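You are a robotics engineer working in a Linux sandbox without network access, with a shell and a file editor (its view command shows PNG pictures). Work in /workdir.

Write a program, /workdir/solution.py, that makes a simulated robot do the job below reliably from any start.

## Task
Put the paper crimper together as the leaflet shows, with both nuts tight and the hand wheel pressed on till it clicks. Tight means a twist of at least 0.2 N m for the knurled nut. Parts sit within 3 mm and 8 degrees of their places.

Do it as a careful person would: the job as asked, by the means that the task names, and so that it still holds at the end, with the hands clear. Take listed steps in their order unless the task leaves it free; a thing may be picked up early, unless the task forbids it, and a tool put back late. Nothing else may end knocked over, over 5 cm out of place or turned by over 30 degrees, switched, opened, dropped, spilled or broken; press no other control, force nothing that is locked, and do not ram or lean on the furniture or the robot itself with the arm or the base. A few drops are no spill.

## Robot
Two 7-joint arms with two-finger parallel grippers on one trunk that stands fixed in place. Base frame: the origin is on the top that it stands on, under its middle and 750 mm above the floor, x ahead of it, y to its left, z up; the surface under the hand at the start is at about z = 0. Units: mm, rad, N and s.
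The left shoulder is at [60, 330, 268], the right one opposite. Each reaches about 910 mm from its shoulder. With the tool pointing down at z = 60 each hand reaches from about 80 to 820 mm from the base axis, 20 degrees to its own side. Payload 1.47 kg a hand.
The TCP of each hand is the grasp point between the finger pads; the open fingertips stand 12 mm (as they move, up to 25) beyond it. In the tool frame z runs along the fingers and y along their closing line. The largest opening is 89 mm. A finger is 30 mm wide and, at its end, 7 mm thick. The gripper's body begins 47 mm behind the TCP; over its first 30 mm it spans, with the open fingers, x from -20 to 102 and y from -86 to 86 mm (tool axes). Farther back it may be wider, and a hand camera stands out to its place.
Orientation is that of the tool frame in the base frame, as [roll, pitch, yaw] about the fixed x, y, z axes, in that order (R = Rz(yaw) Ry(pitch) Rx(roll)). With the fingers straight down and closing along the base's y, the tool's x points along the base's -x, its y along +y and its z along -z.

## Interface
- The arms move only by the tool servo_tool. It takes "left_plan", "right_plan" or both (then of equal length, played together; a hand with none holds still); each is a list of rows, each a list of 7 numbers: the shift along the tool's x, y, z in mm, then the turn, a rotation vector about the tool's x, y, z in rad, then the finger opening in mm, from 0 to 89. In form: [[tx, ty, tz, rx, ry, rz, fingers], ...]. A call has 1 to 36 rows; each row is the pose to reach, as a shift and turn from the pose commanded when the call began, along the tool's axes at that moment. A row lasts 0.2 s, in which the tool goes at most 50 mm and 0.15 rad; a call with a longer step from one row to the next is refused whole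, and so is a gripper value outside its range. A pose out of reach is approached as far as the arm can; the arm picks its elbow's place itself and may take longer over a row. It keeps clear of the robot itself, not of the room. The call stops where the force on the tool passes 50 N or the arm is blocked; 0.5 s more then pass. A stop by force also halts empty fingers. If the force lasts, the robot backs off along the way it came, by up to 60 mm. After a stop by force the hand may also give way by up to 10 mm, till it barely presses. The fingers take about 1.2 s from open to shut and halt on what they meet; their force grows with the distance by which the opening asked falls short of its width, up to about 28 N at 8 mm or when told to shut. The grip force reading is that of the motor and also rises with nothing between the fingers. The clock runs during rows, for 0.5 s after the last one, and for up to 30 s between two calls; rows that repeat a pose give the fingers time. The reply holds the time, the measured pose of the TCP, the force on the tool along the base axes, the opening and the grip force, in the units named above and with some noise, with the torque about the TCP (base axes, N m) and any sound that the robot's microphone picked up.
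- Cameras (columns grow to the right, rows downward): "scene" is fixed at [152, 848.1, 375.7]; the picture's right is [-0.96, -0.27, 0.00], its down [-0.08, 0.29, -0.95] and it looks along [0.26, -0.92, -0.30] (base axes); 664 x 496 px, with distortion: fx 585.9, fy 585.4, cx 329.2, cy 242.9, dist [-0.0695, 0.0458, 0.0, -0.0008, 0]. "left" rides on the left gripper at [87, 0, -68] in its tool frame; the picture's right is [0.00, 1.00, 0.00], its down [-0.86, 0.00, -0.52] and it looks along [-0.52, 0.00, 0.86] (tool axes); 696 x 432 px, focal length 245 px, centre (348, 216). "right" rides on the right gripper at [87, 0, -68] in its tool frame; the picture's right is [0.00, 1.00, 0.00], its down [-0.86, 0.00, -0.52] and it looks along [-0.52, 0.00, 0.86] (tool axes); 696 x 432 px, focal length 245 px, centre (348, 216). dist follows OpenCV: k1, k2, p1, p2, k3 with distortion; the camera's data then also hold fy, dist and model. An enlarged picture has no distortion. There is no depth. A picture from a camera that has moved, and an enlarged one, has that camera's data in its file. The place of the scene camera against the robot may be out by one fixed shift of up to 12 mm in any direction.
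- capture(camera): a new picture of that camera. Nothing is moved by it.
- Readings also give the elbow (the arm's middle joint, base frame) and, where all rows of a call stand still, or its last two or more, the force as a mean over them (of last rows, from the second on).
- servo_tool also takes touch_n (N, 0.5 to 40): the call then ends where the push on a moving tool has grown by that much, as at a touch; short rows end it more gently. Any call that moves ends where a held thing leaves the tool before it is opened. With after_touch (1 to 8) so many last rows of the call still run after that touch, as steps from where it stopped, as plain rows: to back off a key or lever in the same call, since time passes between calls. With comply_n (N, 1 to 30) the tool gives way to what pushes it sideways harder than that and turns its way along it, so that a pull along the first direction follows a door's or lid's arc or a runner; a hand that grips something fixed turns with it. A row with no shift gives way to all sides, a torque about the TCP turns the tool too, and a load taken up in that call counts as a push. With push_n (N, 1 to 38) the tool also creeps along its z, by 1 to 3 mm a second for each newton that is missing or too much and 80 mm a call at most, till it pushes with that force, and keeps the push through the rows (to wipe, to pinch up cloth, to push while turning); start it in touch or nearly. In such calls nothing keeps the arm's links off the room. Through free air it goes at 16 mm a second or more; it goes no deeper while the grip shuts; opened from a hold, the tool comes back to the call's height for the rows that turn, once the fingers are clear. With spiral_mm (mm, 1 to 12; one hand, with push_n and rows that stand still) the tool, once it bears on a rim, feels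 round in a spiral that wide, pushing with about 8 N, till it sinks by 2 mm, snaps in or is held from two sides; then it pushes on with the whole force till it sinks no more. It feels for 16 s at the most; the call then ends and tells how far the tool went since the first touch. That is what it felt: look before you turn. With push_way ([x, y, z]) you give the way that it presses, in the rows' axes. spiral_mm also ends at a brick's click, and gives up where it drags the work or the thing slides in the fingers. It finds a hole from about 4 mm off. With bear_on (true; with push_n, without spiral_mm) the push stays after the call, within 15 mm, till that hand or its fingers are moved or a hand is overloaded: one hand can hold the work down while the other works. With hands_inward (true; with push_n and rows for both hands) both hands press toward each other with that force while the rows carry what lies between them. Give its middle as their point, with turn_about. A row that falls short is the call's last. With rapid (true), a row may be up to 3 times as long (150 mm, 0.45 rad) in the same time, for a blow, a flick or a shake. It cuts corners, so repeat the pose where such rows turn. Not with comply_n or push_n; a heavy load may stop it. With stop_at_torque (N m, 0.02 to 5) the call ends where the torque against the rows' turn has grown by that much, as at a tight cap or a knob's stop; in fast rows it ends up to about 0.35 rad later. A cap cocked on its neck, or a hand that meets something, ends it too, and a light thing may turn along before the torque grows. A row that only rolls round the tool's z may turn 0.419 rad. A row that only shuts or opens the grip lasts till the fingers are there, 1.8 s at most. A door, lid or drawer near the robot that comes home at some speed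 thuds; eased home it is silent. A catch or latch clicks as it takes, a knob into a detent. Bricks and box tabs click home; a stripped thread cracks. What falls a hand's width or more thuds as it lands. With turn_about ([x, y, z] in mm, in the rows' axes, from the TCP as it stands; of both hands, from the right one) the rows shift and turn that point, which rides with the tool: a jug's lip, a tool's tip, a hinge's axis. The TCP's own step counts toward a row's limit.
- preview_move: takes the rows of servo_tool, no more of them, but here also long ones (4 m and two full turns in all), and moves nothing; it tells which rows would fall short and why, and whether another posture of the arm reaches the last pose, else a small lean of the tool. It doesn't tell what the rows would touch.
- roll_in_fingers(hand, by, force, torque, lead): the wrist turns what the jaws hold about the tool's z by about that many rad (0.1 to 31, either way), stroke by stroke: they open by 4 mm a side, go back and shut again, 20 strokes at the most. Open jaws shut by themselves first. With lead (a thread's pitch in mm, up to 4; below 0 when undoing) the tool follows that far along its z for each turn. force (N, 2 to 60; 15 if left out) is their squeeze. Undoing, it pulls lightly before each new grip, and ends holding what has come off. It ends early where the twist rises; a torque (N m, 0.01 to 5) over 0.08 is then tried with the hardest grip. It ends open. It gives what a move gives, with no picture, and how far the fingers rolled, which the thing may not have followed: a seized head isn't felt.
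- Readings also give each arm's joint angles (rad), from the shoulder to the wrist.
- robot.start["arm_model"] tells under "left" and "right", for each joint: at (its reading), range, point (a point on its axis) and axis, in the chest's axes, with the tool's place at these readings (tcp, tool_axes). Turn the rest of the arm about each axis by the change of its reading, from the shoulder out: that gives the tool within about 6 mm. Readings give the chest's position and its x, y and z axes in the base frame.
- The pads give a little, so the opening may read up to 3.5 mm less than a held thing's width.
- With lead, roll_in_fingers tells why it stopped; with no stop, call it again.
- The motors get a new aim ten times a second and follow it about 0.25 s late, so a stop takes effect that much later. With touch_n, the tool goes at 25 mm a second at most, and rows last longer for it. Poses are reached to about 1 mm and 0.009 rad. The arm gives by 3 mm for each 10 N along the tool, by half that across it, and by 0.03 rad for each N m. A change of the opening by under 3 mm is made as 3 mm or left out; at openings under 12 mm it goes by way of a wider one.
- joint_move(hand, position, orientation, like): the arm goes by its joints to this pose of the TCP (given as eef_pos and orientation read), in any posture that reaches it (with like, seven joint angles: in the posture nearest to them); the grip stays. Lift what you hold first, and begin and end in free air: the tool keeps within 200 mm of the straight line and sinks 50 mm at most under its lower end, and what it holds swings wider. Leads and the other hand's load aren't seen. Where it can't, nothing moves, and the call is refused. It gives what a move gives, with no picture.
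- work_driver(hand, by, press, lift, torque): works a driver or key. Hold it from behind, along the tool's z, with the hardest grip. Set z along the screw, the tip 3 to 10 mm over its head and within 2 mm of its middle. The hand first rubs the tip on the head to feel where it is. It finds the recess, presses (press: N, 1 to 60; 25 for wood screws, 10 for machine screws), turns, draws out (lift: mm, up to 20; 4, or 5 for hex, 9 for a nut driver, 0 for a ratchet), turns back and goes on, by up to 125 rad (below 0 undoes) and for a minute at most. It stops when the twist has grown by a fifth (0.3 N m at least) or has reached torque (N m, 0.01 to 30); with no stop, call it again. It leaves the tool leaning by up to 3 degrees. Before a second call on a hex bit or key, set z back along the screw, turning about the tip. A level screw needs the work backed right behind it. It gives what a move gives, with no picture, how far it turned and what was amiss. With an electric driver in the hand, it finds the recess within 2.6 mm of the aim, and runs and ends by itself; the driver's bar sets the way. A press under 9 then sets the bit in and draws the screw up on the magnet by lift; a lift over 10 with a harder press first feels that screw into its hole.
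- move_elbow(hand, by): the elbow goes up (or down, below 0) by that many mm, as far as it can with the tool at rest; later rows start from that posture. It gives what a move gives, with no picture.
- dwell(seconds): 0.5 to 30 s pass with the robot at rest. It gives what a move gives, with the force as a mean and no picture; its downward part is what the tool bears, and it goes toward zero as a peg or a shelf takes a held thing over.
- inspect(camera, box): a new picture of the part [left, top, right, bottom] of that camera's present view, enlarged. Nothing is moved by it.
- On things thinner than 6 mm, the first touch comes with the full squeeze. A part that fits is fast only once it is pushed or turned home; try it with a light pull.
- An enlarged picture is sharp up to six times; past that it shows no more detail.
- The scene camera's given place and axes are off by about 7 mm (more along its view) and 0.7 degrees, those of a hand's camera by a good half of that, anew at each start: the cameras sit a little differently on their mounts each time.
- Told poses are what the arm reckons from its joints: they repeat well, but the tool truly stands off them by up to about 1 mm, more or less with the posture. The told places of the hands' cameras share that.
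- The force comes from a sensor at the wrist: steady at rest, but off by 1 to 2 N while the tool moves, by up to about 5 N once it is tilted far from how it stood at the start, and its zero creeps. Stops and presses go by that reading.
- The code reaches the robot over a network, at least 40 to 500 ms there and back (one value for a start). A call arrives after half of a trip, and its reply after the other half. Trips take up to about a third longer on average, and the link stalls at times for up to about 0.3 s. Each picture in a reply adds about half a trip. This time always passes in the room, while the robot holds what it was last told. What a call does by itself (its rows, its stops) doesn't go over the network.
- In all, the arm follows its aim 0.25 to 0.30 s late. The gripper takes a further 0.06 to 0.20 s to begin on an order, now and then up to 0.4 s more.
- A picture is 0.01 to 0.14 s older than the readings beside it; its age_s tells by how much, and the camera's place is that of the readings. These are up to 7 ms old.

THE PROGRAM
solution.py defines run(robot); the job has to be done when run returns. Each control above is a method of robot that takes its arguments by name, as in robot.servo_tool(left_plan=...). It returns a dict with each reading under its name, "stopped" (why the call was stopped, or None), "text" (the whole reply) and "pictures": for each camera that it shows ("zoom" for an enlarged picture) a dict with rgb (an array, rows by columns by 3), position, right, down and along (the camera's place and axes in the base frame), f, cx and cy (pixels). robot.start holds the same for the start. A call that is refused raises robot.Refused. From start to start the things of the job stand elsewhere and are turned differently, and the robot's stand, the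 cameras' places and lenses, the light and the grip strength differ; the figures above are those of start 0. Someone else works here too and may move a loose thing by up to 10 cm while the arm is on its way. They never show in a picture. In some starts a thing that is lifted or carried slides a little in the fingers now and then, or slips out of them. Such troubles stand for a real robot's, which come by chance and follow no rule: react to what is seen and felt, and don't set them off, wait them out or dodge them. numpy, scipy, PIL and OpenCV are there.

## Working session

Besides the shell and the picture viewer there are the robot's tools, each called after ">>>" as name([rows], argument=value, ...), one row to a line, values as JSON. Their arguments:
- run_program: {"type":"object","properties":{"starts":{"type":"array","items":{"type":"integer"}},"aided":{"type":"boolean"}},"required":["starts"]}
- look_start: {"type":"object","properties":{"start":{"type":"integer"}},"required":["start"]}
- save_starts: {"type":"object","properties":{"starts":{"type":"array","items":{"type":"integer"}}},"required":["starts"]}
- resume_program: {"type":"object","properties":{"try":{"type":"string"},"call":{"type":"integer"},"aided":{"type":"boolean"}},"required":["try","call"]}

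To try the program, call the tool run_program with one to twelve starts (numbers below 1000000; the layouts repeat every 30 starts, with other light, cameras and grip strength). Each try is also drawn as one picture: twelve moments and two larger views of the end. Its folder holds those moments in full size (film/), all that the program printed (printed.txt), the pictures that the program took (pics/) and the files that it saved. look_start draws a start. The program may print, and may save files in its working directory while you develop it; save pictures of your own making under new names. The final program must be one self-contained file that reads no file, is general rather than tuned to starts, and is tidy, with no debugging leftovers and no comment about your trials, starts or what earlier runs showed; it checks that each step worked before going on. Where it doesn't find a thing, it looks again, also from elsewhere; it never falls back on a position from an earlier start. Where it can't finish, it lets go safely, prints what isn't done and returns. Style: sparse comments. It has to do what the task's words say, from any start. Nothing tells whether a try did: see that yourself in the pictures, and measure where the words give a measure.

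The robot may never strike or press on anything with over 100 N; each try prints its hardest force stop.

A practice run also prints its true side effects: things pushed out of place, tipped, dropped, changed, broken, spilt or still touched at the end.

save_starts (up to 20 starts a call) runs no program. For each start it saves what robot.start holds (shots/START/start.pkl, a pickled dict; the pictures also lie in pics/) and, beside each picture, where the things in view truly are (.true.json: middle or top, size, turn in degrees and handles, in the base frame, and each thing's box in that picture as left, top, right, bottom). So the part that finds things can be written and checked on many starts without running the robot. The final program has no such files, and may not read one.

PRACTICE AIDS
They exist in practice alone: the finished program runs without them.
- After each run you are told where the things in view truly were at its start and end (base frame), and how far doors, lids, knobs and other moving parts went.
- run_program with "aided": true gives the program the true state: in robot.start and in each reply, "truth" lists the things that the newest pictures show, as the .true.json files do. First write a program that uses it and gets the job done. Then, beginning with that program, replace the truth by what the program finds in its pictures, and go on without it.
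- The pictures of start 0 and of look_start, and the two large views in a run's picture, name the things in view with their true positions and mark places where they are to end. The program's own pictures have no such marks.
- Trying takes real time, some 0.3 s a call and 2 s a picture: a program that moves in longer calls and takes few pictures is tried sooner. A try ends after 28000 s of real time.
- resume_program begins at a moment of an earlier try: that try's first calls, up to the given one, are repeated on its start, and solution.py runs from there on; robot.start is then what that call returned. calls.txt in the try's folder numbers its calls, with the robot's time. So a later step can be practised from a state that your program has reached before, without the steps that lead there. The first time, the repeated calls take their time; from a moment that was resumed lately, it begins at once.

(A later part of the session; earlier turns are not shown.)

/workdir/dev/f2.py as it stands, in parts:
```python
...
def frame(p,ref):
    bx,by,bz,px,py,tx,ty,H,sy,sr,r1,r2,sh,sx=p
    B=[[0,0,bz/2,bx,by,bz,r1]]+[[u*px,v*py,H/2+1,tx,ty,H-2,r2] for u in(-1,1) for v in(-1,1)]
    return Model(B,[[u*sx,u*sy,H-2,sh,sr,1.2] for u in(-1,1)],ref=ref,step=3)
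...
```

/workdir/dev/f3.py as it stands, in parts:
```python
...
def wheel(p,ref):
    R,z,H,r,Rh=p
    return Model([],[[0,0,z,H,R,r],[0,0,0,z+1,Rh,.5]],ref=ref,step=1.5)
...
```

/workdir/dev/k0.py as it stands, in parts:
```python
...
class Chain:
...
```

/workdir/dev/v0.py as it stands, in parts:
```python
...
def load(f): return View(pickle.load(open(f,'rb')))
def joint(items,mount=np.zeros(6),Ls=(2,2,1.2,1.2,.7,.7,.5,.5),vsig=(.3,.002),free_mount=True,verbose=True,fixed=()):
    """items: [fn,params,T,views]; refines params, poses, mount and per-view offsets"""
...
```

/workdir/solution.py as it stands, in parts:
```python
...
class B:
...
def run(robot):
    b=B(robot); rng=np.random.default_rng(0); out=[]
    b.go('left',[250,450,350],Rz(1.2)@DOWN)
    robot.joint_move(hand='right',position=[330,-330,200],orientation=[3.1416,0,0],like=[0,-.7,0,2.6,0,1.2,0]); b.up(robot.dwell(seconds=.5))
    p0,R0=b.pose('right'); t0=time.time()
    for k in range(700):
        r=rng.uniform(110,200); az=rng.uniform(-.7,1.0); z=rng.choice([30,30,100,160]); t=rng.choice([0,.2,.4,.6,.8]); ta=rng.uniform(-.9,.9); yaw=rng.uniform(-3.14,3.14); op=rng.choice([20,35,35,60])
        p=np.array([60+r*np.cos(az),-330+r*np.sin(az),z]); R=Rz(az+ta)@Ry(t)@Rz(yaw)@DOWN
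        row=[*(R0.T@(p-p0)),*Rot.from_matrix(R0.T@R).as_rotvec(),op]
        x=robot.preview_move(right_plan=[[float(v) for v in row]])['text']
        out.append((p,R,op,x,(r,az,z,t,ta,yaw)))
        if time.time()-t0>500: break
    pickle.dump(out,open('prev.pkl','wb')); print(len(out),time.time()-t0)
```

View /workdir/pics/t.png

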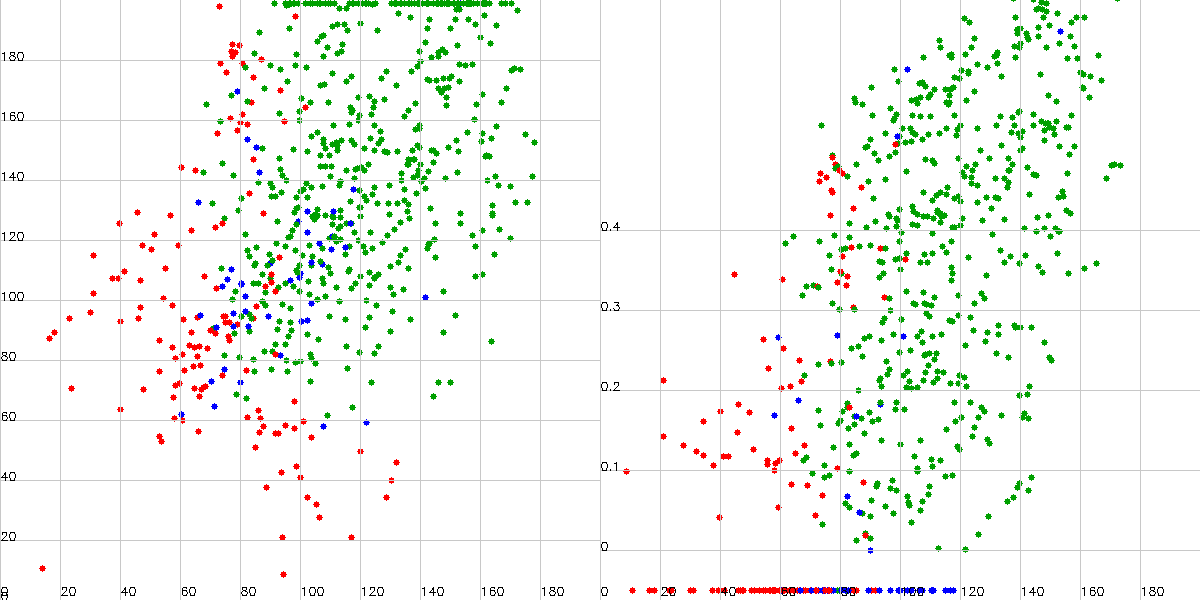

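```bash
cd /workdir
mkdir -p src; cat > src/a_geom.py <<'E'
"""Assembles the paper crimper: blocks, rollers, bridge plate, nuts and hand wheel."""
import itertools

import cv2
import numpy as np
from scipy import ndimage
from scipy.spatial.transform import Rotation

X, Y, Z = np.eye(3)
DOWN = np.diag([-1.0, 1.0, -1.0])


class Failed(Exception):
    """A step did not work this time."""


# ---------------------------------------------------------------- poses

def rot(v):
    return cv2.Rodrigues(np.asarray(v, float))[0]


def rotvec(R):
    return Rotation.from_matrix(R).as_rotvec()


def unit(v):
    return v / np.maximum(np.linalg.norm(v, axis=-1, keepdims=True), 1e-9)


def pose(p=(0, 0, 0), R=np.eye(3)):
    T = np.eye(4)
    T[:3, :3], T[:3, 3] = R, p
    return T


def turn(v):
    return pose(R=rot(v))


def inv(T):
    return pose(-T[:3, :3].T @ T[:3, 3], T[:3, :3].T)


def apply(T, points):
    return np.asarray(points, float) @ T[:3, :3].T + T[:3, 3]


def shifted(T, d):
    return pose(T[:3, 3] + d, T[:3, :3])


def nudged(T, d):
    return pose(T[:3, 3] + d[:3], rot(d[3:6]) @ T[:3, :3])


def between(A, B):
    return np.r_[B[:3, 3] - A[:3, 3], rotvec(B[:3, :3] @ A[:3, :3].T)]


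def apart(A, B):
    d = between(A, B)
    return np.linalg.norm(d[:3]), np.linalg.norm(d[3:])


def align(a, b):
    """The least rotation that takes direction a to direction b."""
    axis = np.cross(a, b)
    if np.linalg.norm(axis) < 1e-9:
        axis = np.cross(a, [0.6, 0.8, 0.01])
    return rot(unit(axis) * np.arccos(np.clip(np.dot(a, b), -1, 1)))


def ring(n):
    a = np.arange(n) * 2 * np.pi / n
    return np.c_[np.cos(a), np.sin(a), np.zeros(n)]


def ry(a):
    c, s, o = np.cos(a), np.sin(a), np.zeros_like(a)
    return np.stack([c, o, s, o, o + 1, o, -s, o, c], -1).reshape(-1, 3, 3)


def rz(a):
    c, s, o = np.cos(a), np.sin(a), np.zeros_like(a)
    return np.stack([c, -s, o, s, c, o, o, o, o + 1], -1).reshape(-1, 3, 3)


# ---------------------------------------------------------------- shapes

class Shape:
    """Boxes (middle, size, rounding), cylinders along z (x, y, z0, z1, radius, rounding)
    and hole rims (x, y, z, radius; below 0 on an underside)."""

    def __init__(self, boxes=(), cylinders=(), holes=(), step=2.5):
        self.boxes = np.array(boxes, float).reshape(-1, 7)
        self.cylinders = np.array(cylinders, float).reshape(-1, 6)
        rows = []

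        def add(p, tangent, face_a, face_b, radius):
            rows.append(np.c_[np.hstack(np.broadcast_arrays(p, tangent, face_a, face_b)), np.full(len(p), radius)])

        def along(length):
            n = max(2, int(length / step))
            return ((np.arange(n)[:, None] + 0.5) / n * 2 - 1) * (1 - min(0.3, 2 / length))

        for box in self.boxes:
            half = np.diag(box[3:6] / 2 - box[6])
            for i, u, v in itertools.product(range(3), (-1, 1), (-1, 1)):
                t, a, b = half[i], u * half[i - 1], v * half[i - 2]
                add(box[:3] + a + b + along(box[3 + i]) * t, unit(t), unit(a), unit(b), box[6])
        for x, y, z0, z1, radius, r in self.cylinders:
            n = ring(max(16, int(7 * radius / step)))
            for z, u in ((z0 + r, -1), (z1 - r, 1)):
                add([x, y, z] + n * (radius - r), np.cross(Z, n), n, u * Z, r)
                add([x, y, (z0 + z1) / 2] + along(z1 - z0) * Z * ((z1 - z0) / 2 - r), u * Z, 0 * Z, 0 * Z, radius)
        for x, y, z, radius in holes:
            n = ring(max(24, int(10 * abs(radius) / step)))
            add([x, y, z] + n * abs(radius), np.cross(Z, n), np.sign(radius) * Z, np.sign(radius) * Z, 0)
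        self.p, self.t, self.a, self.b, self.r = np.split(np.vstack(rows), [3, 6, 9, 12], axis=1)
        self.solids = [b[:3] + b[3:6] / 2 * list(itertools.product((-1, 1), repeat=3)) for b in self.boxes]
        self.solids += [np.vstack([[x, y, z] + ring(16) * radius for z in (z0, z1)])
                        for x, y, z0, z1, radius, _ in self.cylinders]
        self.corners = np.vstack(self.solids)
        self.middle = (self.corners.min(0) + self.corners.max(0)) / 2
        self.radius = np.linalg.norm(self.corners - self.middle, axis=1).max()

    def edges(self, eye):
        """Edge points as seen from eye: their places, which face it, which are mere creases."""
        view = unit(eye - self.p)
        a, b = (self.a * view).sum(1), (self.b * view).sum(1)
        out, mid = unit(np.cross(self.t, view)), self.a + self.b
        out *= np.where((out * mid).sum(1) < 0, -1, 1)[:, None]
        crease = np.minimum(a, b) > 0.08
        out[crease] = unit(mid[crease])
        return self.p + self.r * out, (np.maximum(a, b) > 0.08) | ~mid.any(1), crease & (self.r[:, 0] > 0)

    def hides(self, points, eye, grow=-0.35):
        d = eye - points
        d[np.abs(d) < 1e-6] = 1e-6
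        hidden = np.zeros(len(points), bool)
        if len(self.boxes):
            mid = (self.boxes[:, :3] - points[:, None]) / d[:, None]
            half = (self.boxes[:, 3:6] / 2 + grow - 0.3 * self.boxes[:, 6:]) / np.abs(d[:, None])
            near, far = (mid - half).max(2), (mid + half).min(2)
            hidden |= ((near < far) & (far > 0) & (near < 1)).any(1)
        if len(self.cylinders):
            c = self.cylinders
            g = grow - 0.3 * c[:, 5]
            e = points[:, None, :2] - c[:, :2]
            a, b = (d[:, :2] ** 2).sum(1)[:, None], (e * d[:, None, :2]).sum(2)
            root = np.sqrt(np.maximum(b * b - a * ((e * e).sum(2) - (c[:, 4] + g) ** 2), 0))
            z0, z1 = (c[:, 2] - g - points[:, 2:]) / d[:, 2:], (c[:, 3] + g - points[:, 2:]) / d[:, 2:]
            near, far = np.maximum((-b - root) / a, np.minimum(z0, z1)), np.minimum((root - b) / a, np.maximum(z0, z1))
            hidden |= ((near < far) & (far > 0) & (near < 1)).any(1)
        return hidden


SLOT_X, POST_Y = 50.0, 17.2
BASE_TOP, POST_TOP, STUD_TOP = 12.0, 111.5, 138.5
ENDS = (-1, 1)

FRAME = Shape([[0, 0, BASE_TOP / 2, 150, 110, BASE_TOP, 1.5]]
              + [[u * SLOT_X, v * POST_Y, POST_TOP / 2 + 1, 11.8, 17.7, POST_TOP - 2, 1] for u in ENDS for v in ENDS],
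              [[u * SLOT_X, u * POST_Y, POST_TOP - 2, STUD_TOP, 4, 1.5] for u in ENDS], step=4)
BLOCK = Shape([[u * 8.2, 0, 0, 3.25, 26, 26, 0.8] for u in ENDS] + [[0, 0, 0, 13.2, 15.6, 26, 0.8]], step=1.5)
NUT = Shape(cylinders=[[0, 0, -3, 9.5, 13.1, 1], [0, 0, -9.5, -2.5, 8, 0.5]],
            holes=[[0, 0, 9.5, 4.35], [0, 0, -9.5, -4.35]], step=1.5)
BRIDGE = Shape([[0, 0, 4.5, 128, 52, 9, 0.01], [0, 0, 15, 32, 14.2, 26, 2]],
               holes=[[u * SLOT_X, u * POST_Y, 9, 4.75] for u in ENDS], step=3)
TOP_ROLLER = Shape(cylinders=[[0, 0, -39, 39, 15, 1.5], [0, 0, -59.5, -37, 7.7, 0.5], [0, 0, 37, 59.5, 7.7, 0.5]], step=2)
DRIVE_ROLLER = Shape(cylinders=[[0, 0, -39, 39, 15, 1.5], [0, 0, -59.5, -37, 7.7, 0.5], [0, 0, 37, 65.4, 7.7, 0.5],
                                [0, 0, 63, 82, 5, 0.8]], step=2)
WHEEL = Shape(cylinders=[[0, 0, -9.5, 9.5, 22.5, 2.5], [0, 0, -15.5, -8, 12, 0.5]], step=2)


def fingertip(opening):
    return np.sqrt(55 ** 2 - (opening / 2 - 9) ** 2) - 29.9


def gripper_boxes(opening):
    """The hand in its tool frame, the two pads first."""
    w, tip = opening / 2, fingertip(opening)
    link = 0.36 * opening + 56
    boxes = [[0, u * (w + 3.3), tip - 20.5, 31, 6.6, 41] for u in ENDS]
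    for u in ENDS:
        boxes += [[0, u * (w + 9.5), tip - 25, 16, 6, 32], [0, u * (w + 12), tip - 57, 28, 20, 36],
                  [0, u * (w + 20 + link) / 2, tip - 72, 12, link - w - 20, 42]]
    boxes += [[6, 0, -75, 54, 106, 54], [0, 0, -132, 76, 106, 62], [0, 0, -215, 86, 90, 104],
              [-43, 0, -102, 26, 32, 44], [91, 0, -84, 38, 30, 37], [55, 0, -109, 40, 12, 40]]
    return np.c_[boxes, np.zeros(len(boxes))]
E
cat > src/b_vision.py <<'E'


# ---------------------------------------------------------------- fitting shapes to pictures

OPPONENT = np.array([[0.33, 0.34, 0.33], [0.9, -0.9, 0], [0.35, 0.35, -0.7]])
COARSE = (8, 8, 5, 5, 3, 3, 2, 1.2, 0.8)
NEAR = (4, 3, 2, 2, 1.2, 0.8)
FINE = (1.5, 1, 0.7, 0.5)


class View:
    """One picture of a hand's camera."""

    def __init__(self, picture, arm):
        u, _, v = np.linalg.svd(np.c_[picture["right"], picture["down"], picture["along"]])
        self.told = pose(picture["position"], u @ v)
        self.T = self.told @ arm.mount
        self.tool = self.told @ inv(CAMERA)
        self.fingers = Shape(gripper_boxes(arm.opening)[:9], step=50)
        self.f, self.centre = picture["f"], np.array([picture["cx"], picture["cy"]]) - 0.5
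        self.rgb = picture["rgb"]
        self.size = np.array(self.rgb.shape[1::-1])
        self.tones = cv2.GaussianBlur(cv2.transform(self.rgb.astype(np.float32), OPPONENT), (0, 0), 0.8)

    @property
    def eye(self):
        return self.T[:3, 3]

    def project(self, points):
        q = (points - self.eye) @ self.T[:3, :3]
        return self.centre + self.f * q[..., :2] / np.maximum(q[..., 2:], 1), q

    def on_plane(self, pixel, z):
        ray = self.T[:3, :3] @ np.r_[(np.asarray(pixel) - self.centre) / self.f, 1]
        return self.eye + ray * (z - self.eye[2]) / ray[2]

    def match(self, shape, T, reach, others=()):
        """For each visible edge point of the shape, the offset in mm to the best edge of the picture within reach."""
        eye = apply(inv(T), self.eye)
        points, facing, crease = shape.edges(eye)
        i = np.flatnonzero(facing)
        i = i[~shape.hides(points[i], eye)]
        world = apply(T, points[i])
        uv, q = self.project(world)
        seen = (q[:, 2] > 20) & (uv > 3).all(1) & (uv < self.size - 4).all(1)
        for other, place in [(self.fingers, self.tool), *others]:
            back = inv(place)
            seen &= ~other.hides(apply(back, world), apply(back, self.eye), 0.6)
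        if seen.sum() < 8:
            return None
        i, world, uv, q = i[seen], world[seen], uv[seen], q[seen]
        t = unit(self.project(world + 0.1 * shape.t[i] @ T[:3, :3].T)[0] - uv)
        n = np.c_[-t[:, 1], t[:, 0]]
        span = int(np.clip(reach * self.f / q[:, 2].mean(), 3, 60))
        k = np.arange(-span - 2, span + 3)
        grid = uv[:, None, None] + k[:, None, None] * n[:, None, None] + np.c_[[-2, 0, 2]] * t[:, None, None]
        profile = cv2.remap(self.tones, grid.astype(np.float32).reshape(len(i), -1, 2), None, cv2.INTER_LINEAR,
                            borderMode=cv2.BORDER_REPLICATE).reshape(len(i), len(k), 3, 3).sum(2) / 3
        g = np.linalg.norm(profile[:, 2:] - profile[:, :-2], axis=2) / 2
        peak = g[:, 1:-1] * ((g[:, 1:-1] >= g[:, :-2]) & (g[:, 1:-1] > g[:, 2:])) * 60 / (profile[:, 2:-2, 0] + 30)
        j = (peak / (peak + 4) * np.exp(-0.5 * (k[2:-2] / (0.7 * span)) ** 2)).argmax(1)
        row = np.arange(len(j))
        a, b, c = g[row, j], g[row, j + 1], g[row, j + 2]
        offset = j - span + np.clip(0.5 * (a - c) / np.minimum(a - 2 * b + c, -1e-6), -0.5, 0.5)
        strength = peak[row, j] ** 2 / (peak[row, j] ** 2 + 4)
        way = np.c_[n, -(n * q[:, :2]).sum(1) / q[:, 2]] @ self.T[:3, :3].T
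        return world, way, offset * q[:, 2] / self.f, strength, np.where(crease[i], 0.25, 1.0)


def robust_step(J, r, w, reach, stiffness, pull):
    x = np.zeros(J.shape[1])
    for scale in (1, 0.5, 0.3):
        u = w / (1 + ((r - J @ x) / (scale * reach)) ** 2) ** 2
        x = np.linalg.solve((J.T * u) @ J + stiffness, (J.T * u) @ r + pull)
    return x


def fit(shape, T, views, reaches=NEAR, others=(), prior=None, slack=0.35):
    """Fits the pose of a shape to the edges in the views. Gives it with the share of edges that agree.
    prior: a pose, the axes to judge in, and the expected error along and about each of them."""
    for reach in reaches:
        found = [m for m in (view.match(shape, T, reach, others) for view in views) if m]
        if not found:
            return T, 0.0
        world, way, r, strength, weight = map(np.concatenate, zip(*found))
        J = np.c_[way, np.cross(world - T[:3, 3], way)]
        stiffness, pull = np.diag([0.01] * 3 + [0.03 * shape.radius ** 2] * 3), np.zeros(6)
        if prior:
            axes = np.kron(np.eye(2), prior[1])
            hold = axes @ np.diag(0.3 / np.square(prior[2])) @ axes.T
            stiffness, pull = stiffness + hold, hold @ between(T, prior[0])
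        x = robust_step(J, r, strength * weight, reach, stiffness, pull)
        T = nudged(T, x)
    return T, float((strength * weight * np.exp(-0.5 * ((r - J @ x) / slack) ** 2)).sum() / weight.sum())


def calibrate(views, T):
    """The camera's true place on its mount and the frame's pose, from views of the frame."""
    mount = np.eye(4)
    for reach in (10, 8, 6, 5, 4, 3, 2, 2, 1.2, 0.8):
        rows = []
        for view in views:
            view.T = view.told @ mount
            found = view.match(FRAME, T, reach)
            if found:
                world, way, r, strength, weight = found
                R = view.told[:3, :3]
                rows.append(np.c_[way, np.cross(world - T[:3, 3], way), -way @ R,
                                  -np.cross(world - view.eye, way) @ R, r, strength * weight])
        rows = np.vstack(rows)
        hold = np.r_[np.zeros(6), np.full(3, 0.3 / 4 ** 2), np.full(3, 0.3 / 0.01 ** 2)]
        x = robust_step(rows[:, :12], rows[:, 12], rows[:, 13], reach, np.diag(hold + 1e-3),
                        hold * np.r_[np.zeros(6), -between(np.eye(4), mount)])
        T, mount = nudged(T, x[:6]), nudged(mount, x[6:])
    for view in views:
        view.T = view.told @ mount
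    return mount, T
E
cat > src/c_arm.py <<'E'


# ---------------------------------------------------------------- the arms

CAMERA = pose([86.6, 0, -67.5], np.c_[Y, [-0.856, 0, -0.517], [-0.517, 0, 0.856]])
UPPER_ARM, FOREARM = np.array([52.5, 0, 293]), np.array([-77.5, 0, 342.5])


class Arm:
    def __init__(self, robot, side):
        self.robot, self.side = robot, side
        model = robot.start["arm_model"][side]
        self.limits = np.array(model["range"])
        self.shoulder = np.array(robot.start["chest position"]) + model["point"][0]
        self.mirror = np.where(np.arange(7) % 2, 1, np.sign(model["axis"][0][2]))
        self.mount = np.eye(4)
        self.read(robot.start)
        self.asked = 89.0

    def read(self, reply):
        def get(name):
            return np.array(reply[f"{self.side}_{name}"], float)
        self.T = pose(get("eef_pos"), Rotation.from_euler("xyz", get("orientation")).as_matrix())
        self.joints, self.opening = get("joint angles"), float(get("opening"))
        self.force, self.torque = get("ft_force"), get("torque")
        return reply

    def postures(self, T):
        """Joint angles, elbow and wrist for each of a range of angles of the last joint."""
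        q7 = np.linspace(-2.9, 2.9, 59)
        R6 = T[:3, :3] @ rz(np.pi - q7)
        wrist = T[:3, 3] - 150 * T[:3, 2] + R6 @ [76, 0, -97]
        d = wrist - self.shoulder
        a, b = np.linalg.norm(UPPER_ARM), np.linalg.norm(FOREARM)
        with np.errstate(invalid="ignore"):
            q4 = (np.arccos(((d * d).sum(1) - a * a - b * b) / (2 * a * b))
                  + np.arctan2(UPPER_ARM[0], UPPER_ARM[2]) - np.arctan2(FOREARM[0], FOREARM[2]))
            v = ry(-q4) @ UPPER_ARM + FOREARM
            d6 = np.einsum("nij,ni->nj", R6, d)
            q6 = np.arctan2(-d6[:, 0], d6[:, 2]) - np.arccos(v[:, 2] / np.hypot(d6[:, 0], d6[:, 2]))
        R5 = R6 @ ry(-q6)
        d5 = np.einsum("nij,ni->nj", R5, d) * np.sign(v[:, :1])
        q5 = -np.arctan2(d5[:, 1], d5[:, 0])
        R3 = R5 @ rz(-q5) @ ry(-q4)
        w = np.where(R3[:, 2, 0] < 0, 1, -1)
        q = np.c_[np.arctan2(w * R3[:, 1, 2], w * R3[:, 0, 2]), w * np.arccos(np.clip(R3[:, 2, 2], -1, 1)),
                  np.arctan2(w * R3[:, 2, 1], -w * R3[:, 2, 0]), q4, q5, q6, q7]
        return q * self.mirror, self.shoulder + R3 @ UPPER_ARM, wrist

    def posture(self, T):
        """The easiest posture for a pose and its strain, which is infinite where there is none."""
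        q, elbow, wrist = self.postures(T)
        room = np.minimum(q - self.limits[:, 0], self.limits[:, 1] - q).min(1)
        strain = (4 * np.maximum(0.3 - room, 0) + np.maximum(540 - elbow[:, 2], 0) / 150
                  + 0.3 * np.abs(q[:, 4]) + 2 * np.maximum(0.5 - q[:, 5], 0))
        strain[~((room > 0.03) & (q[:, 5] > 0.15) & (elbow[:, 2] > 300) & (wrist[:, 2] > 130))] = np.inf
        best = strain.argmin()
        return q[best], strain[best]

    def rows(self, targets, step, opening):
        rows, last, back = [], self.T, inv(self.T)
        for target in targets:
            d = between(last, target)
            n = max(1, int(np.ceil(max(np.linalg.norm(d[:3]) / step, np.linalg.norm(d[3:]) / 0.13))))
            for k in range(1, n + 1):
                T = back @ nudged(last, d * k / n)
                rows.append([*map(float, T[:3, 3]), *map(float, rotvec(T[:3, :3])), float(opening)])
            last = target
        return rows

    def play(self, rows, **options):
        return self.read(self.robot.servo_tool(**{self.side + "_plan": rows}, **options))

    def move(self, *targets, step=30, opening=None, rest=1, **options):
        """Goes in straight lines through the poses, step mm a row."""
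        self.asked = self.asked if opening is None else opening
        rows = self.rows(targets, step, self.asked)
        while len(rows) + rest > 36:
            step *= 1.15
            rows = self.rows(targets, step, self.asked)
        return self.play(rows + rows[-1:] * rest, **options)

    def grip(self, opening):
        self.asked = float(np.clip(opening, 0, 89))
        return self.play([[0.0] * 6 + [self.asked]] * 3)

    def wait(self, seconds=0.5):
        return self.read(self.robot.dwell(seconds=seconds))

    def jump(self, T, like):
        angles = Rotation.from_matrix(T[:3, :3]).as_euler("xyz")
        return self.read(self.robot.joint_move(hand=self.side, position=T[:3, 3].tolist(),
                                               orientation=angles.tolist(), like=like.tolist()))

    def capture(self):
        return View(self.robot.capture(camera=self.side)["pictures"][self.side], self)

    def look(self, points, border=6.0):
        """An enlarged picture that holds the points."""
        q = apply(inv(self.T @ CAMERA @ self.mount), np.reshape(points, (-1, 3)))
        depth = np.maximum(q[:, 2:], 30)
        uv, size = 245 * q[:, :2] / depth + [348, 216], np.array([696, 432])
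        scale = np.clip(((np.ptp(uv, axis=0) + 490 * border / depth.mean()) / size).max(), 1 / 6, 1)
        half = size * scale / 2
        mid = np.clip((uv.min(0) + uv.max(0)) / 2, half, size - half)
        box = np.r_[mid - half, mid + half].round().astype(int).tolist()
        return View(self.robot.inspect(camera=self.side, box=box)["pictures"]["zoom"], self)
E
cat > dev/dbg.py <<'E'


import pickle, time
np.set_printoptions(precision=2,suppress=True,linewidth=170)
def drawv(v,items,others=()):
    im=v.rgb[:,:,::-1].copy()
    for m,T in items:
        M=v.match(m,T,1,others)
        if M is None: continue
        for p,w in zip(v.project(M[0])[0],M[4]): cv2.circle(im,tuple(int(round(x)) for x in p),1,(255,0,255) if w<1 else (0,0,255),-1)
    return im
def sheet(ims,nc,name,sc=1):
    ims=[cv2.resize(i,None,fx=sc,fy=sc,interpolation=cv2.INTER_AREA) for i in ims]
    while len(ims)%nc: ims.append(ims[0]*0)
    cv2.imwrite(name,np.vstack([np.hstack(ims[i:i+nc]) for i in range(0,len(ims),nc)]))
def fmt(T): return f"{T[:3,3].round(2)} {np.degrees(Rotation.from_matrix(T[:3,:3]).as_euler('xyz')).round(2)}"
E
cat > dev/t2.py <<'E'
exec(open('/workdir/src/a_geom.py').read()+open('/workdir/src/b_vision.py').read()+open('/workdir/src/c_arm.py').read()+open('/workdir/dev/dbg.py').read())
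class Rb: pass
rb=Rb(); rb.start=pickle.load(open('/workdir/shots/0/start.pkl','rb'))
if __name__=='__main__':
  import k0
  for h in('left','right'):
    a=Arm(rb,h); c=k0.Chain(rb.start,h)
    for p,yaw,t in(([300,0,200],2,0),([300,-100,30],-2,.6),([500,0,100],3,0),([185,330 if h=='left' else -330,30],3.14,-.4)):
        T=pose(p,rot(Z*yaw)@rot(Y*t)@DOWN); t0=time.time(); q,s=a.posture(T); print(q,s,np.abs(c.fk(q)[0]-T).max(),time.time()-t0)
  a=Arm(rb,'right')
  vs=[View(pickle.load(open(f'/workdir/runs/007_start0/fr{k:02d}.pkl','rb')),a) for k in(0,3,6,9)]
  t0=time.time(); m,T=calibrate(vs,pose([259,-33,0],rot([0,0,np.radians(-172)]))); print(fmt(m),fmt(T),time.time()-t0,fit(FRAME,T,vs,FINE)[1])
E
cd dev; python3 t2.py
```

```text
[ 0.939 -0.172  0.003  2.31   0.001  1.004 -0.2  ] 0.00020496381857371202 0.1802835981331441 0.0005714893341064453
[ 1.463  0.7   -0.271  1.697 -0.254  1.214  2.5  ] 0.6136513252179081 0.1519678841465364 0.00033855438232421875
[ 0.649  0.413 -0.006  1.879  0.003  0.849  0.5  ] 0.16667452036401964 0.17553164329484616 0.0002880096435546875
[ 0.002 -0.43  -0.001  3.096 -0.001  0.876 -0.   ] 0.949500709352748 0.1690350033555319 0.0002779960632324219
[ 1.046 -0.173 -0.1    2.31  -0.021  1.004  2.1  ] 0.006150493649006199 0.2780149815858408 0.0002911090850830078
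[ 2.398 -2.713 -1.457  2.757  0.676 -2.037 -2.9  ] inf 0.2486083696491903 0.0002658367156982422
[ 0.606  0.413  0.042  1.88  -0.022  0.849  0.8  ] 0.17226928937415167 0.2975892346285036 0.0002627372741699219
[-0.002 -0.43   0.001  3.096  0.001  0.876  0.   ] 0.949500709352748 0.16602518675455258 0.00025916099548339844
[6.31 2.07 2.16] [-0.09 -0.35  0.11] [259.94 -31.96  -0.53] [  -0.34    0.28 -172.76] 0.13884472846984863 0.6340566384217867
```

```bash
cd /workdir/dev; cat > x0.py <<'E'

def truth(r,name):
    return [t for t in r.get('truth',[]) if t['name']==name]
def travel(a,T,h=210):
    if a.T[2,3]<h-5: a.move(shifted(a.T,Z*(h-a.T[2,3])))
    H=shifted(T,Z*max(0,h-T[2,3])); q,s=a.posture(H)
    a.jump(H,q)
    if T[2,3]<h: a.move(T)
def tool(p,yaw,tilt=0): return pose(p,rot(Z*yaw)@rot(Y*tilt)@DOWN)
def calib(a,F):
    vs=[]; c=F[:3,3]; sg=1 if a.side=='left' else -1
    for dx,dy,z,yaw,t in((60,sg*200,260,-sg*.5+3.14-sg*1.0,0),(40,0,260,3.14,.2),(0,-sg*90,230,sg*1.0,0),(130,-sg*20,230,3.14,-.3),(0,sg*80,220,-sg*2.2,-.2)):
        T=tool(c+[dx,dy,z],yaw,t); q,s=a.posture(T)
        if s==np.inf: print('skip'); continue
        a.jump(T,q); a.wait(); vs.append(a.look(apply(F,FRAME.corners),10))
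    a.mount,F=calibrate(vs,F); print(a.side,'mount',fmt(a.mount),'frame',fmt(F),[round(fit(FRAME,F,[v],(.5,))[1],2) for v in vs])
    for i,v in enumerate(vs): pickle.dump((v.rgb,v.told,v.f,v.centre),open(f'cal_{a.side}{i}.pk','wb'))
    return F
IMS=[]
def see(a,shape,T,reach=NEAR,others=(),prior=None,views=(),border=8):
    v=a.look(apply(T,shape.corners),border)
    T,s=fit(shape,T,[v,*views],reach,others,prior); IMS.append(drawv(v,[(shape,T)],others)); cv2.imwrite(f'see{len(IMS):02d}.png',IMS[-1])
    return T,s,v
def locate(a,shape,T,yaw):
    c=T[:3,3]; vs=[]
    for d,t in((0,0),(1.3,0.1)):
        P=tool([max(c[0],250),c[1],200],yaw+d,t); travel(a,P,200); a.wait(); vs.append(a.look(apply(T,shape.corners),10))
    T,s=fit(shape,T,vs,NEAR+FINE); print('located',fmt(T),round(s,2)); return T
def grasp(shape,T,G,a,op,back=50):
    P=T@G; travel(a,shifted(P,Z*back)); a.grip(op)
    T2,s,v=see(a,shape,T,prior=(T,np.eye(3),[1,1,.3,.005,.005,.02])); print('pre',fmt(T2),round(s,2)); P=T2@G
    a.move(shifted(P,Z*15),step=15); r=a.move(P,step=5,touch_n=6); print('down',r['stopped'],between(P,a.T))
    r=a.grip(0); print('gripped',a.opening,r[a.side+'_grip_force'],a.force)
    T3,s,v=see(a,shape,T2,prior=(T2,np.eye(3),[1,1,.2,.005,.005,.03])); H=inv(v.tool)@T3; print('on table',between(inv(G),H),round(s,2))
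    a.move(shifted(P,Z*40),step=8); a.wait(); print('weight',a.force)
    return H
def inhand(a,shape,H,sig=(1,.2,1,.01,.03,.01),others=()):
    T=a.T@H; T,s,v=see(a,shape,T,(2,1.5)+FINE,others,prior=(T,a.T[:3,:3],sig),border=5); H2=inv(v.tool)@T; print('in hand',between(H,H2),round(s,2)); return H2
def seeframe(a,F,others):
    F2,s,v=see(a,FRAME,F,(2,1.5)+FINE,others,prior=(F,np.eye(3),[3,3,1,.004,.004,.03])); print('frame',between(F,F2),round(s,2)); return F2
def settle(a,P):
    for i in range(3):
        a.move(P,step=10); d=between(a.T,P)
        if np.abs(d[:3]).max()<.15 and np.abs(d[3:]).max()<.003: break
    print('settle',i,d[:3],d[3:]*1000)
def lower(a,P,touch=3,step=3):
    r=a.move(P,step=step,touch_n=touch); print('lower',r['stopped'],between(P,a.T)[:3],a.force,a.torque); return r
E
cat > e1.py <<'E'
def run(robot):
    L,R=Arm(robot,'left'),Arm(robot,'right')
    F=pose([225,-3,0],rot(Z*np.radians(98)))
    travel(R,tool([250,-450,300],3.14-.5)); FL=calib(L,F)
    travel(L,tool([250,450,300],3.14+.5)); F=calib(R,F)
    pickle.dump((L.mount,R.mount,FL,F),open('cal.pk','wb'))
    for k,(c,yaw,tilt) in enumerate((([335,-212,22],141,-.75),([358,-419,22],160,0))):
        T=locate(R,BLOCK,pose(c,rot(Z*np.radians(yaw))),2.5)
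        G0=tool([0,0,0],np.pi/2,tilt)@pose([0,0,-24 if tilt else -22])
        Gs=[G0,turn(Z*np.pi)@G0]
        G=min(Gs,key=lambda G:R.posture(T@G)[1]); print([R.posture(T@G)[1] for G in Gs])
        H=grasp(BLOCK,T,G,R,36); H=inhand(R,BLOCK,H)
        u=ENDS[k]
        opts=[pose([u*SLOT_X,0,0],rot(Z*a)) for a in(0,np.pi)]
        st=[R.posture(F@pose([0,0,130])@o@inv(H))[1] for o in opts]; print(st); o=opts[int(np.argmin(st))]
        def at(z,dx=0,dy=0): return F@pose([dx,dy,z])@o@inv(H)
        travel(R,at(165)); R.move(at(130),step=10)
        for i in range(2):
            F=seeframe(R,F,[(BLOCK,R.T@H)]); H=inhand(R,BLOCK,H,others=[(FRAME,F)]); settle(R,at(128))
        for dx,dy in((0,1.5),(0,1.0),(0,-1.0),(0,.7),(0,-.7),(1.5,0),(-1.5,0),(1,0),(-1,0),(0,0)):
            R.move(at(128,dx,dy),step=5); print(dx,dy,end=' '); lower(R,at(119,dx,dy),2,1.5)
            R.move(at(128,dx,dy),step=5)
        H=inhand(R,BLOCK,H,others=[(FRAME,F)])
        zs=(100,70,40,23) if tilt else (100,68)
        for z in zs: lower(R,at(z),4,5)
        r=R.grip(30); print(r['text'][-200:])
        R.move(R.T@pose([0,0,-70]))
        see(R,BLOCK,F@pose([u*50,0,25]),others=[(FRAME,F)]); T,s,v=see(R,BLOCK,F@pose([u*50,0,25]),others=[(FRAME,F)]); print('placed',fmt(inv(F)@T),s)
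    R.move(shifted(R.T,Z*80)); R.look(apply(F,FRAME.corners))
E
cat > mk <<'E'
#!/bin/sh
cd /workdir; cat src/a_geom.py src/b_vision.py src/c_arm.py dev/dbg.py dev/x0.py dev/e1.py > solution.py
E
chmod +x mk; ./mk
```

```text
(no output)
```

>>> run_program(starts=[2])

```text
start 2: the program ran to its end; ended at 224 s after 175 calls; force stops 0; side effects: none; picture: runs/010_start2/film.png
truly, at the start (base frame, mm): crimper frame middle [225.0, -3.0, 70.0], turned 98.0 degrees; bearing block middle [335.0, -212.0, 22.0], turned 141.0 degrees; pressure block middle [292.0, -144.0, 22.0], turned -64.0 degrees; bearing block middle [358.0, -419.0, 22.0], turned 160.0 degrees; pressure block middle [285.0, -375.0, 22.0], turned -149.0 degrees; drive roller middle [184.0, 304.0, 23.0], turned 179.0 degrees; top roller middle [274.0, 313.0, 23.0], turned 179.0 degrees; bridge plate middle [189.0, -227.0, 23.0], turned 160.0 degrees; knurled nut middle [186.0, -371.0, 19.0], turned -8.0 degrees; knurled nut middle [189.0, -420.0, 19.0], turned 166.0 degrees; hand wheel middle [293.0, 190.0, 22.0], turned -19.0 degrees; glue nozzle middle [480.0, -345.0, 169.0], turned to 120.0 degrees (shut 0.0, open 120.0); glue bottle collar middle [480.0, -345.0, 150.0], turned -128.0 degrees; wide three-petal cone middle [432.0, 96.0, 18.0], its own corners [[397.0, 130.0, 16.0], [405.0, 57.0, 9.0], [423.0, 57.0, 30.0], [458.0, 102.0, 3.0]], 49% lying open; leaflet middle [668.0, 180.0, 133.0], turned -90.0 degrees; narrow three-petal cone middle [429.0, 14.0, 27.0], its own corners [[403.0, 43.0, 2.0], [417.0, -24.0, 2.0], [454.0, -14.0, 2.0], [460.0, 41.0, 1.0]], 67% lying open
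truly, at the end (base frame, mm): crimper frame middle [225.0, -3.0, 70.0], turned 98.0 degrees; bearing block middle [233.0, -52.0, 27.0], turned 99.0 degrees; pressure block middle [292.0, -144.0, 22.0], turned -64.0 degrees; bearing block middle [218.0, 47.0, 27.0], turned -81.0 degrees; pressure block middle [285.0, -375.0, 22.0], turned -149.0 degrees; drive roller middle [184.0, 304.0, 23.0], turned 179.0 degrees; top roller middle [274.0, 313.0, 23.0], turned 179.0 degrees; bridge plate middle [189.0, -227.0, 23.0], turned 160.0 degrees; hand wheel middle [293.0, 190.0, 22.0], turned -19.0 degrees; paper snip middle [200.0, 89.0, 0.0], its own corners [[198.0, 90.0, 0.0], [200.0, 87.0, 0.0], [203.0, 88.0, 0.0], [201.0, 92.0, 0.0]], 100% lying open; paper calyx middle [239.0, 501.0, 17.0], its own corners [[217.0, 522.0, 0.0], [212.0, 487.0, 0.0], [244.0, 472.0, 0.0], [252.0, 528.0, 0.0]], 100% lying open; narrow three-petal cone middle [429.0, 14.0, 27.0], its own corners [[403.0, 43.0, 2.0], [417.0, -24.0, 2.0], [454.0, -14.0, 2.0], [460.0, 41.0, 1.0]], 67% lying open; wide three-petal cone middle [432.0, 96.0, 18.0], its own corners [[397.0, 130.0, 16.0], [405.0, 57.0, 9.0], [423.0, 57.0, 30.0], [458.0, 102.0, 3.0]], 49% lying open; large paper leaf middle [257.0, 585.0, 3.0], its own corners [[234.0, 592.0, 9.0], [244.0, 552.0, 3.0], [279.0, 576.0, 8.0], [265.0, 627.0, 1.0]], 100% lying open; parts board middle [227.0, 279.0, 10.0], turned -91.0 degrees; medium paper leaf middle [205.0, 600.0, 2.0], its own corners [[197.0, 637.0, 1.0], [185.0, 591.0, 8.0], [218.0, 572.0, 3.0], [226.0, 607.0, 8.0]], 100% lying open
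truly, parts that move: glue nozzle turns from 0 (shut) to 120 (open) degrees: 120 at the start, 120 to 120 on the way, 120 at the end; thirty second key slides from 0 (shut) to 2 (open) mm: -0 at the start, -0 to -0 on the way, -0 at the end; sixty second key slides from 0 (shut) to 2 (open) mm: -0 at the start, -0 to -0 on the way, -0 at the end
 0.  ] 0.78
settle 2 [ 0.87 -0.22  0.43] [-0.28  2.03  0.64]
0 1.5 lower stopped in row 7 (right hand): the force on the tool changed by as much as was asked; the commanded pose now lies on the row's line, as far along as the tool got [ 0.01 -0.18  3.97] [ 0.   0.4 -0.7] [-0.07  0.01  0.01]
0 1.0 lower None [ 0.41  0.05 -0.03] [ 0.6  0.3 -0.5] [-0.1  -0.03  0.01]
0 -1.0 lower stopped in row 7 (right hand): the force on the tool changed by as much as was asked; the commanded pose now lies on the row's line, as far along as the tool got [-0.27 -0.24  2.97] [-0.7 -0.5  0.1] [ 0.   -0.01  0.  ]
0 0.7 lower stopped in row 7 (right hand): the force on the tool changed by as much as was asked; the commanded pose now lies on the row's line, as far along as the tool got [-0.18 -0.3   3.37] [ 0.1  0.  -0.9] [-0.02  0.04 -0.02]
0 -0.7 lower stopped in row 6 (right hand): the force on the tool changed by as much as was asked; the commanded pose now lies on the row's line, as far along as the tool got [0.13 0.   3.57] [-1.1  0.2  0.6] [-0.07 -0.02  0.  ]
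1.5 0 lower stopped in row 6 (right hand): the force on the tool changed by as much as was asked; the commanded pose now lies on the row's line, as far along as the tool got [ 0.44 -0.58  3.77] [ 0.  -0.4 -0.5] [-0.09  0.03  0.02]
-1.5 0 lower None [-0.09  0.39 -0.23] [-0.4  0.6 -0.5] [-0.06 -0.03  0.01]
1 0 lower stopped in row 5 (right hand): the force on the tool changed by as much as was asked; the commanded pose now lies on the row's line, as far along as the tool got [-0.13  0.31  4.27] [ 0.1 -0.6 -0.5] [-0.07 -0.01  0.01]
-1 0 lower stopped in row 7 (right hand): the force on the tool changed by as much as was asked; the commanded pose now lies on the row's line, as far along as the tool got [0.18 0.59 2.97] [-0.2  0.3 -0.8] [-0.05 -0.02  0.01]
0 0 lower None [ 0.02 -0.8   0.47] [ 0.1  0.2 -0.8] [-0.05  0.02  0.  ]
in hand [-0.21  0.38  0.2  -0.    0.   -0.  ] 0.82
lower None [ 0.16 -0.57 -0.02] [-0.1  0.6 -0.4] [-0.05 -0.03 -0.01]
lower stopped in row 8 (right hand): the force on the tool changed by as much as was asked; the commanded pose now lies on the row's line, as far along as the tool got [-0.06 -0.43  2.08] [-0.1 -0.7  0.7] [0.   0.02 0.  ]
]
right_elbow: [81.9, -277.0, 560.1]
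right joints allow a turn about the tool's z of: [5.061, -0.873]
chest position: [-0.1, 0.0, 268.0]
chest axes: [[1.0, 0.0, 0.0], [0.0, 1.0, 0.0], [0.0, 0.0, 1.0]]
placed [50.36 -8.92  8.7 ] [ 9.81 -1.1   0.3 ] 0.9426050085580187
```

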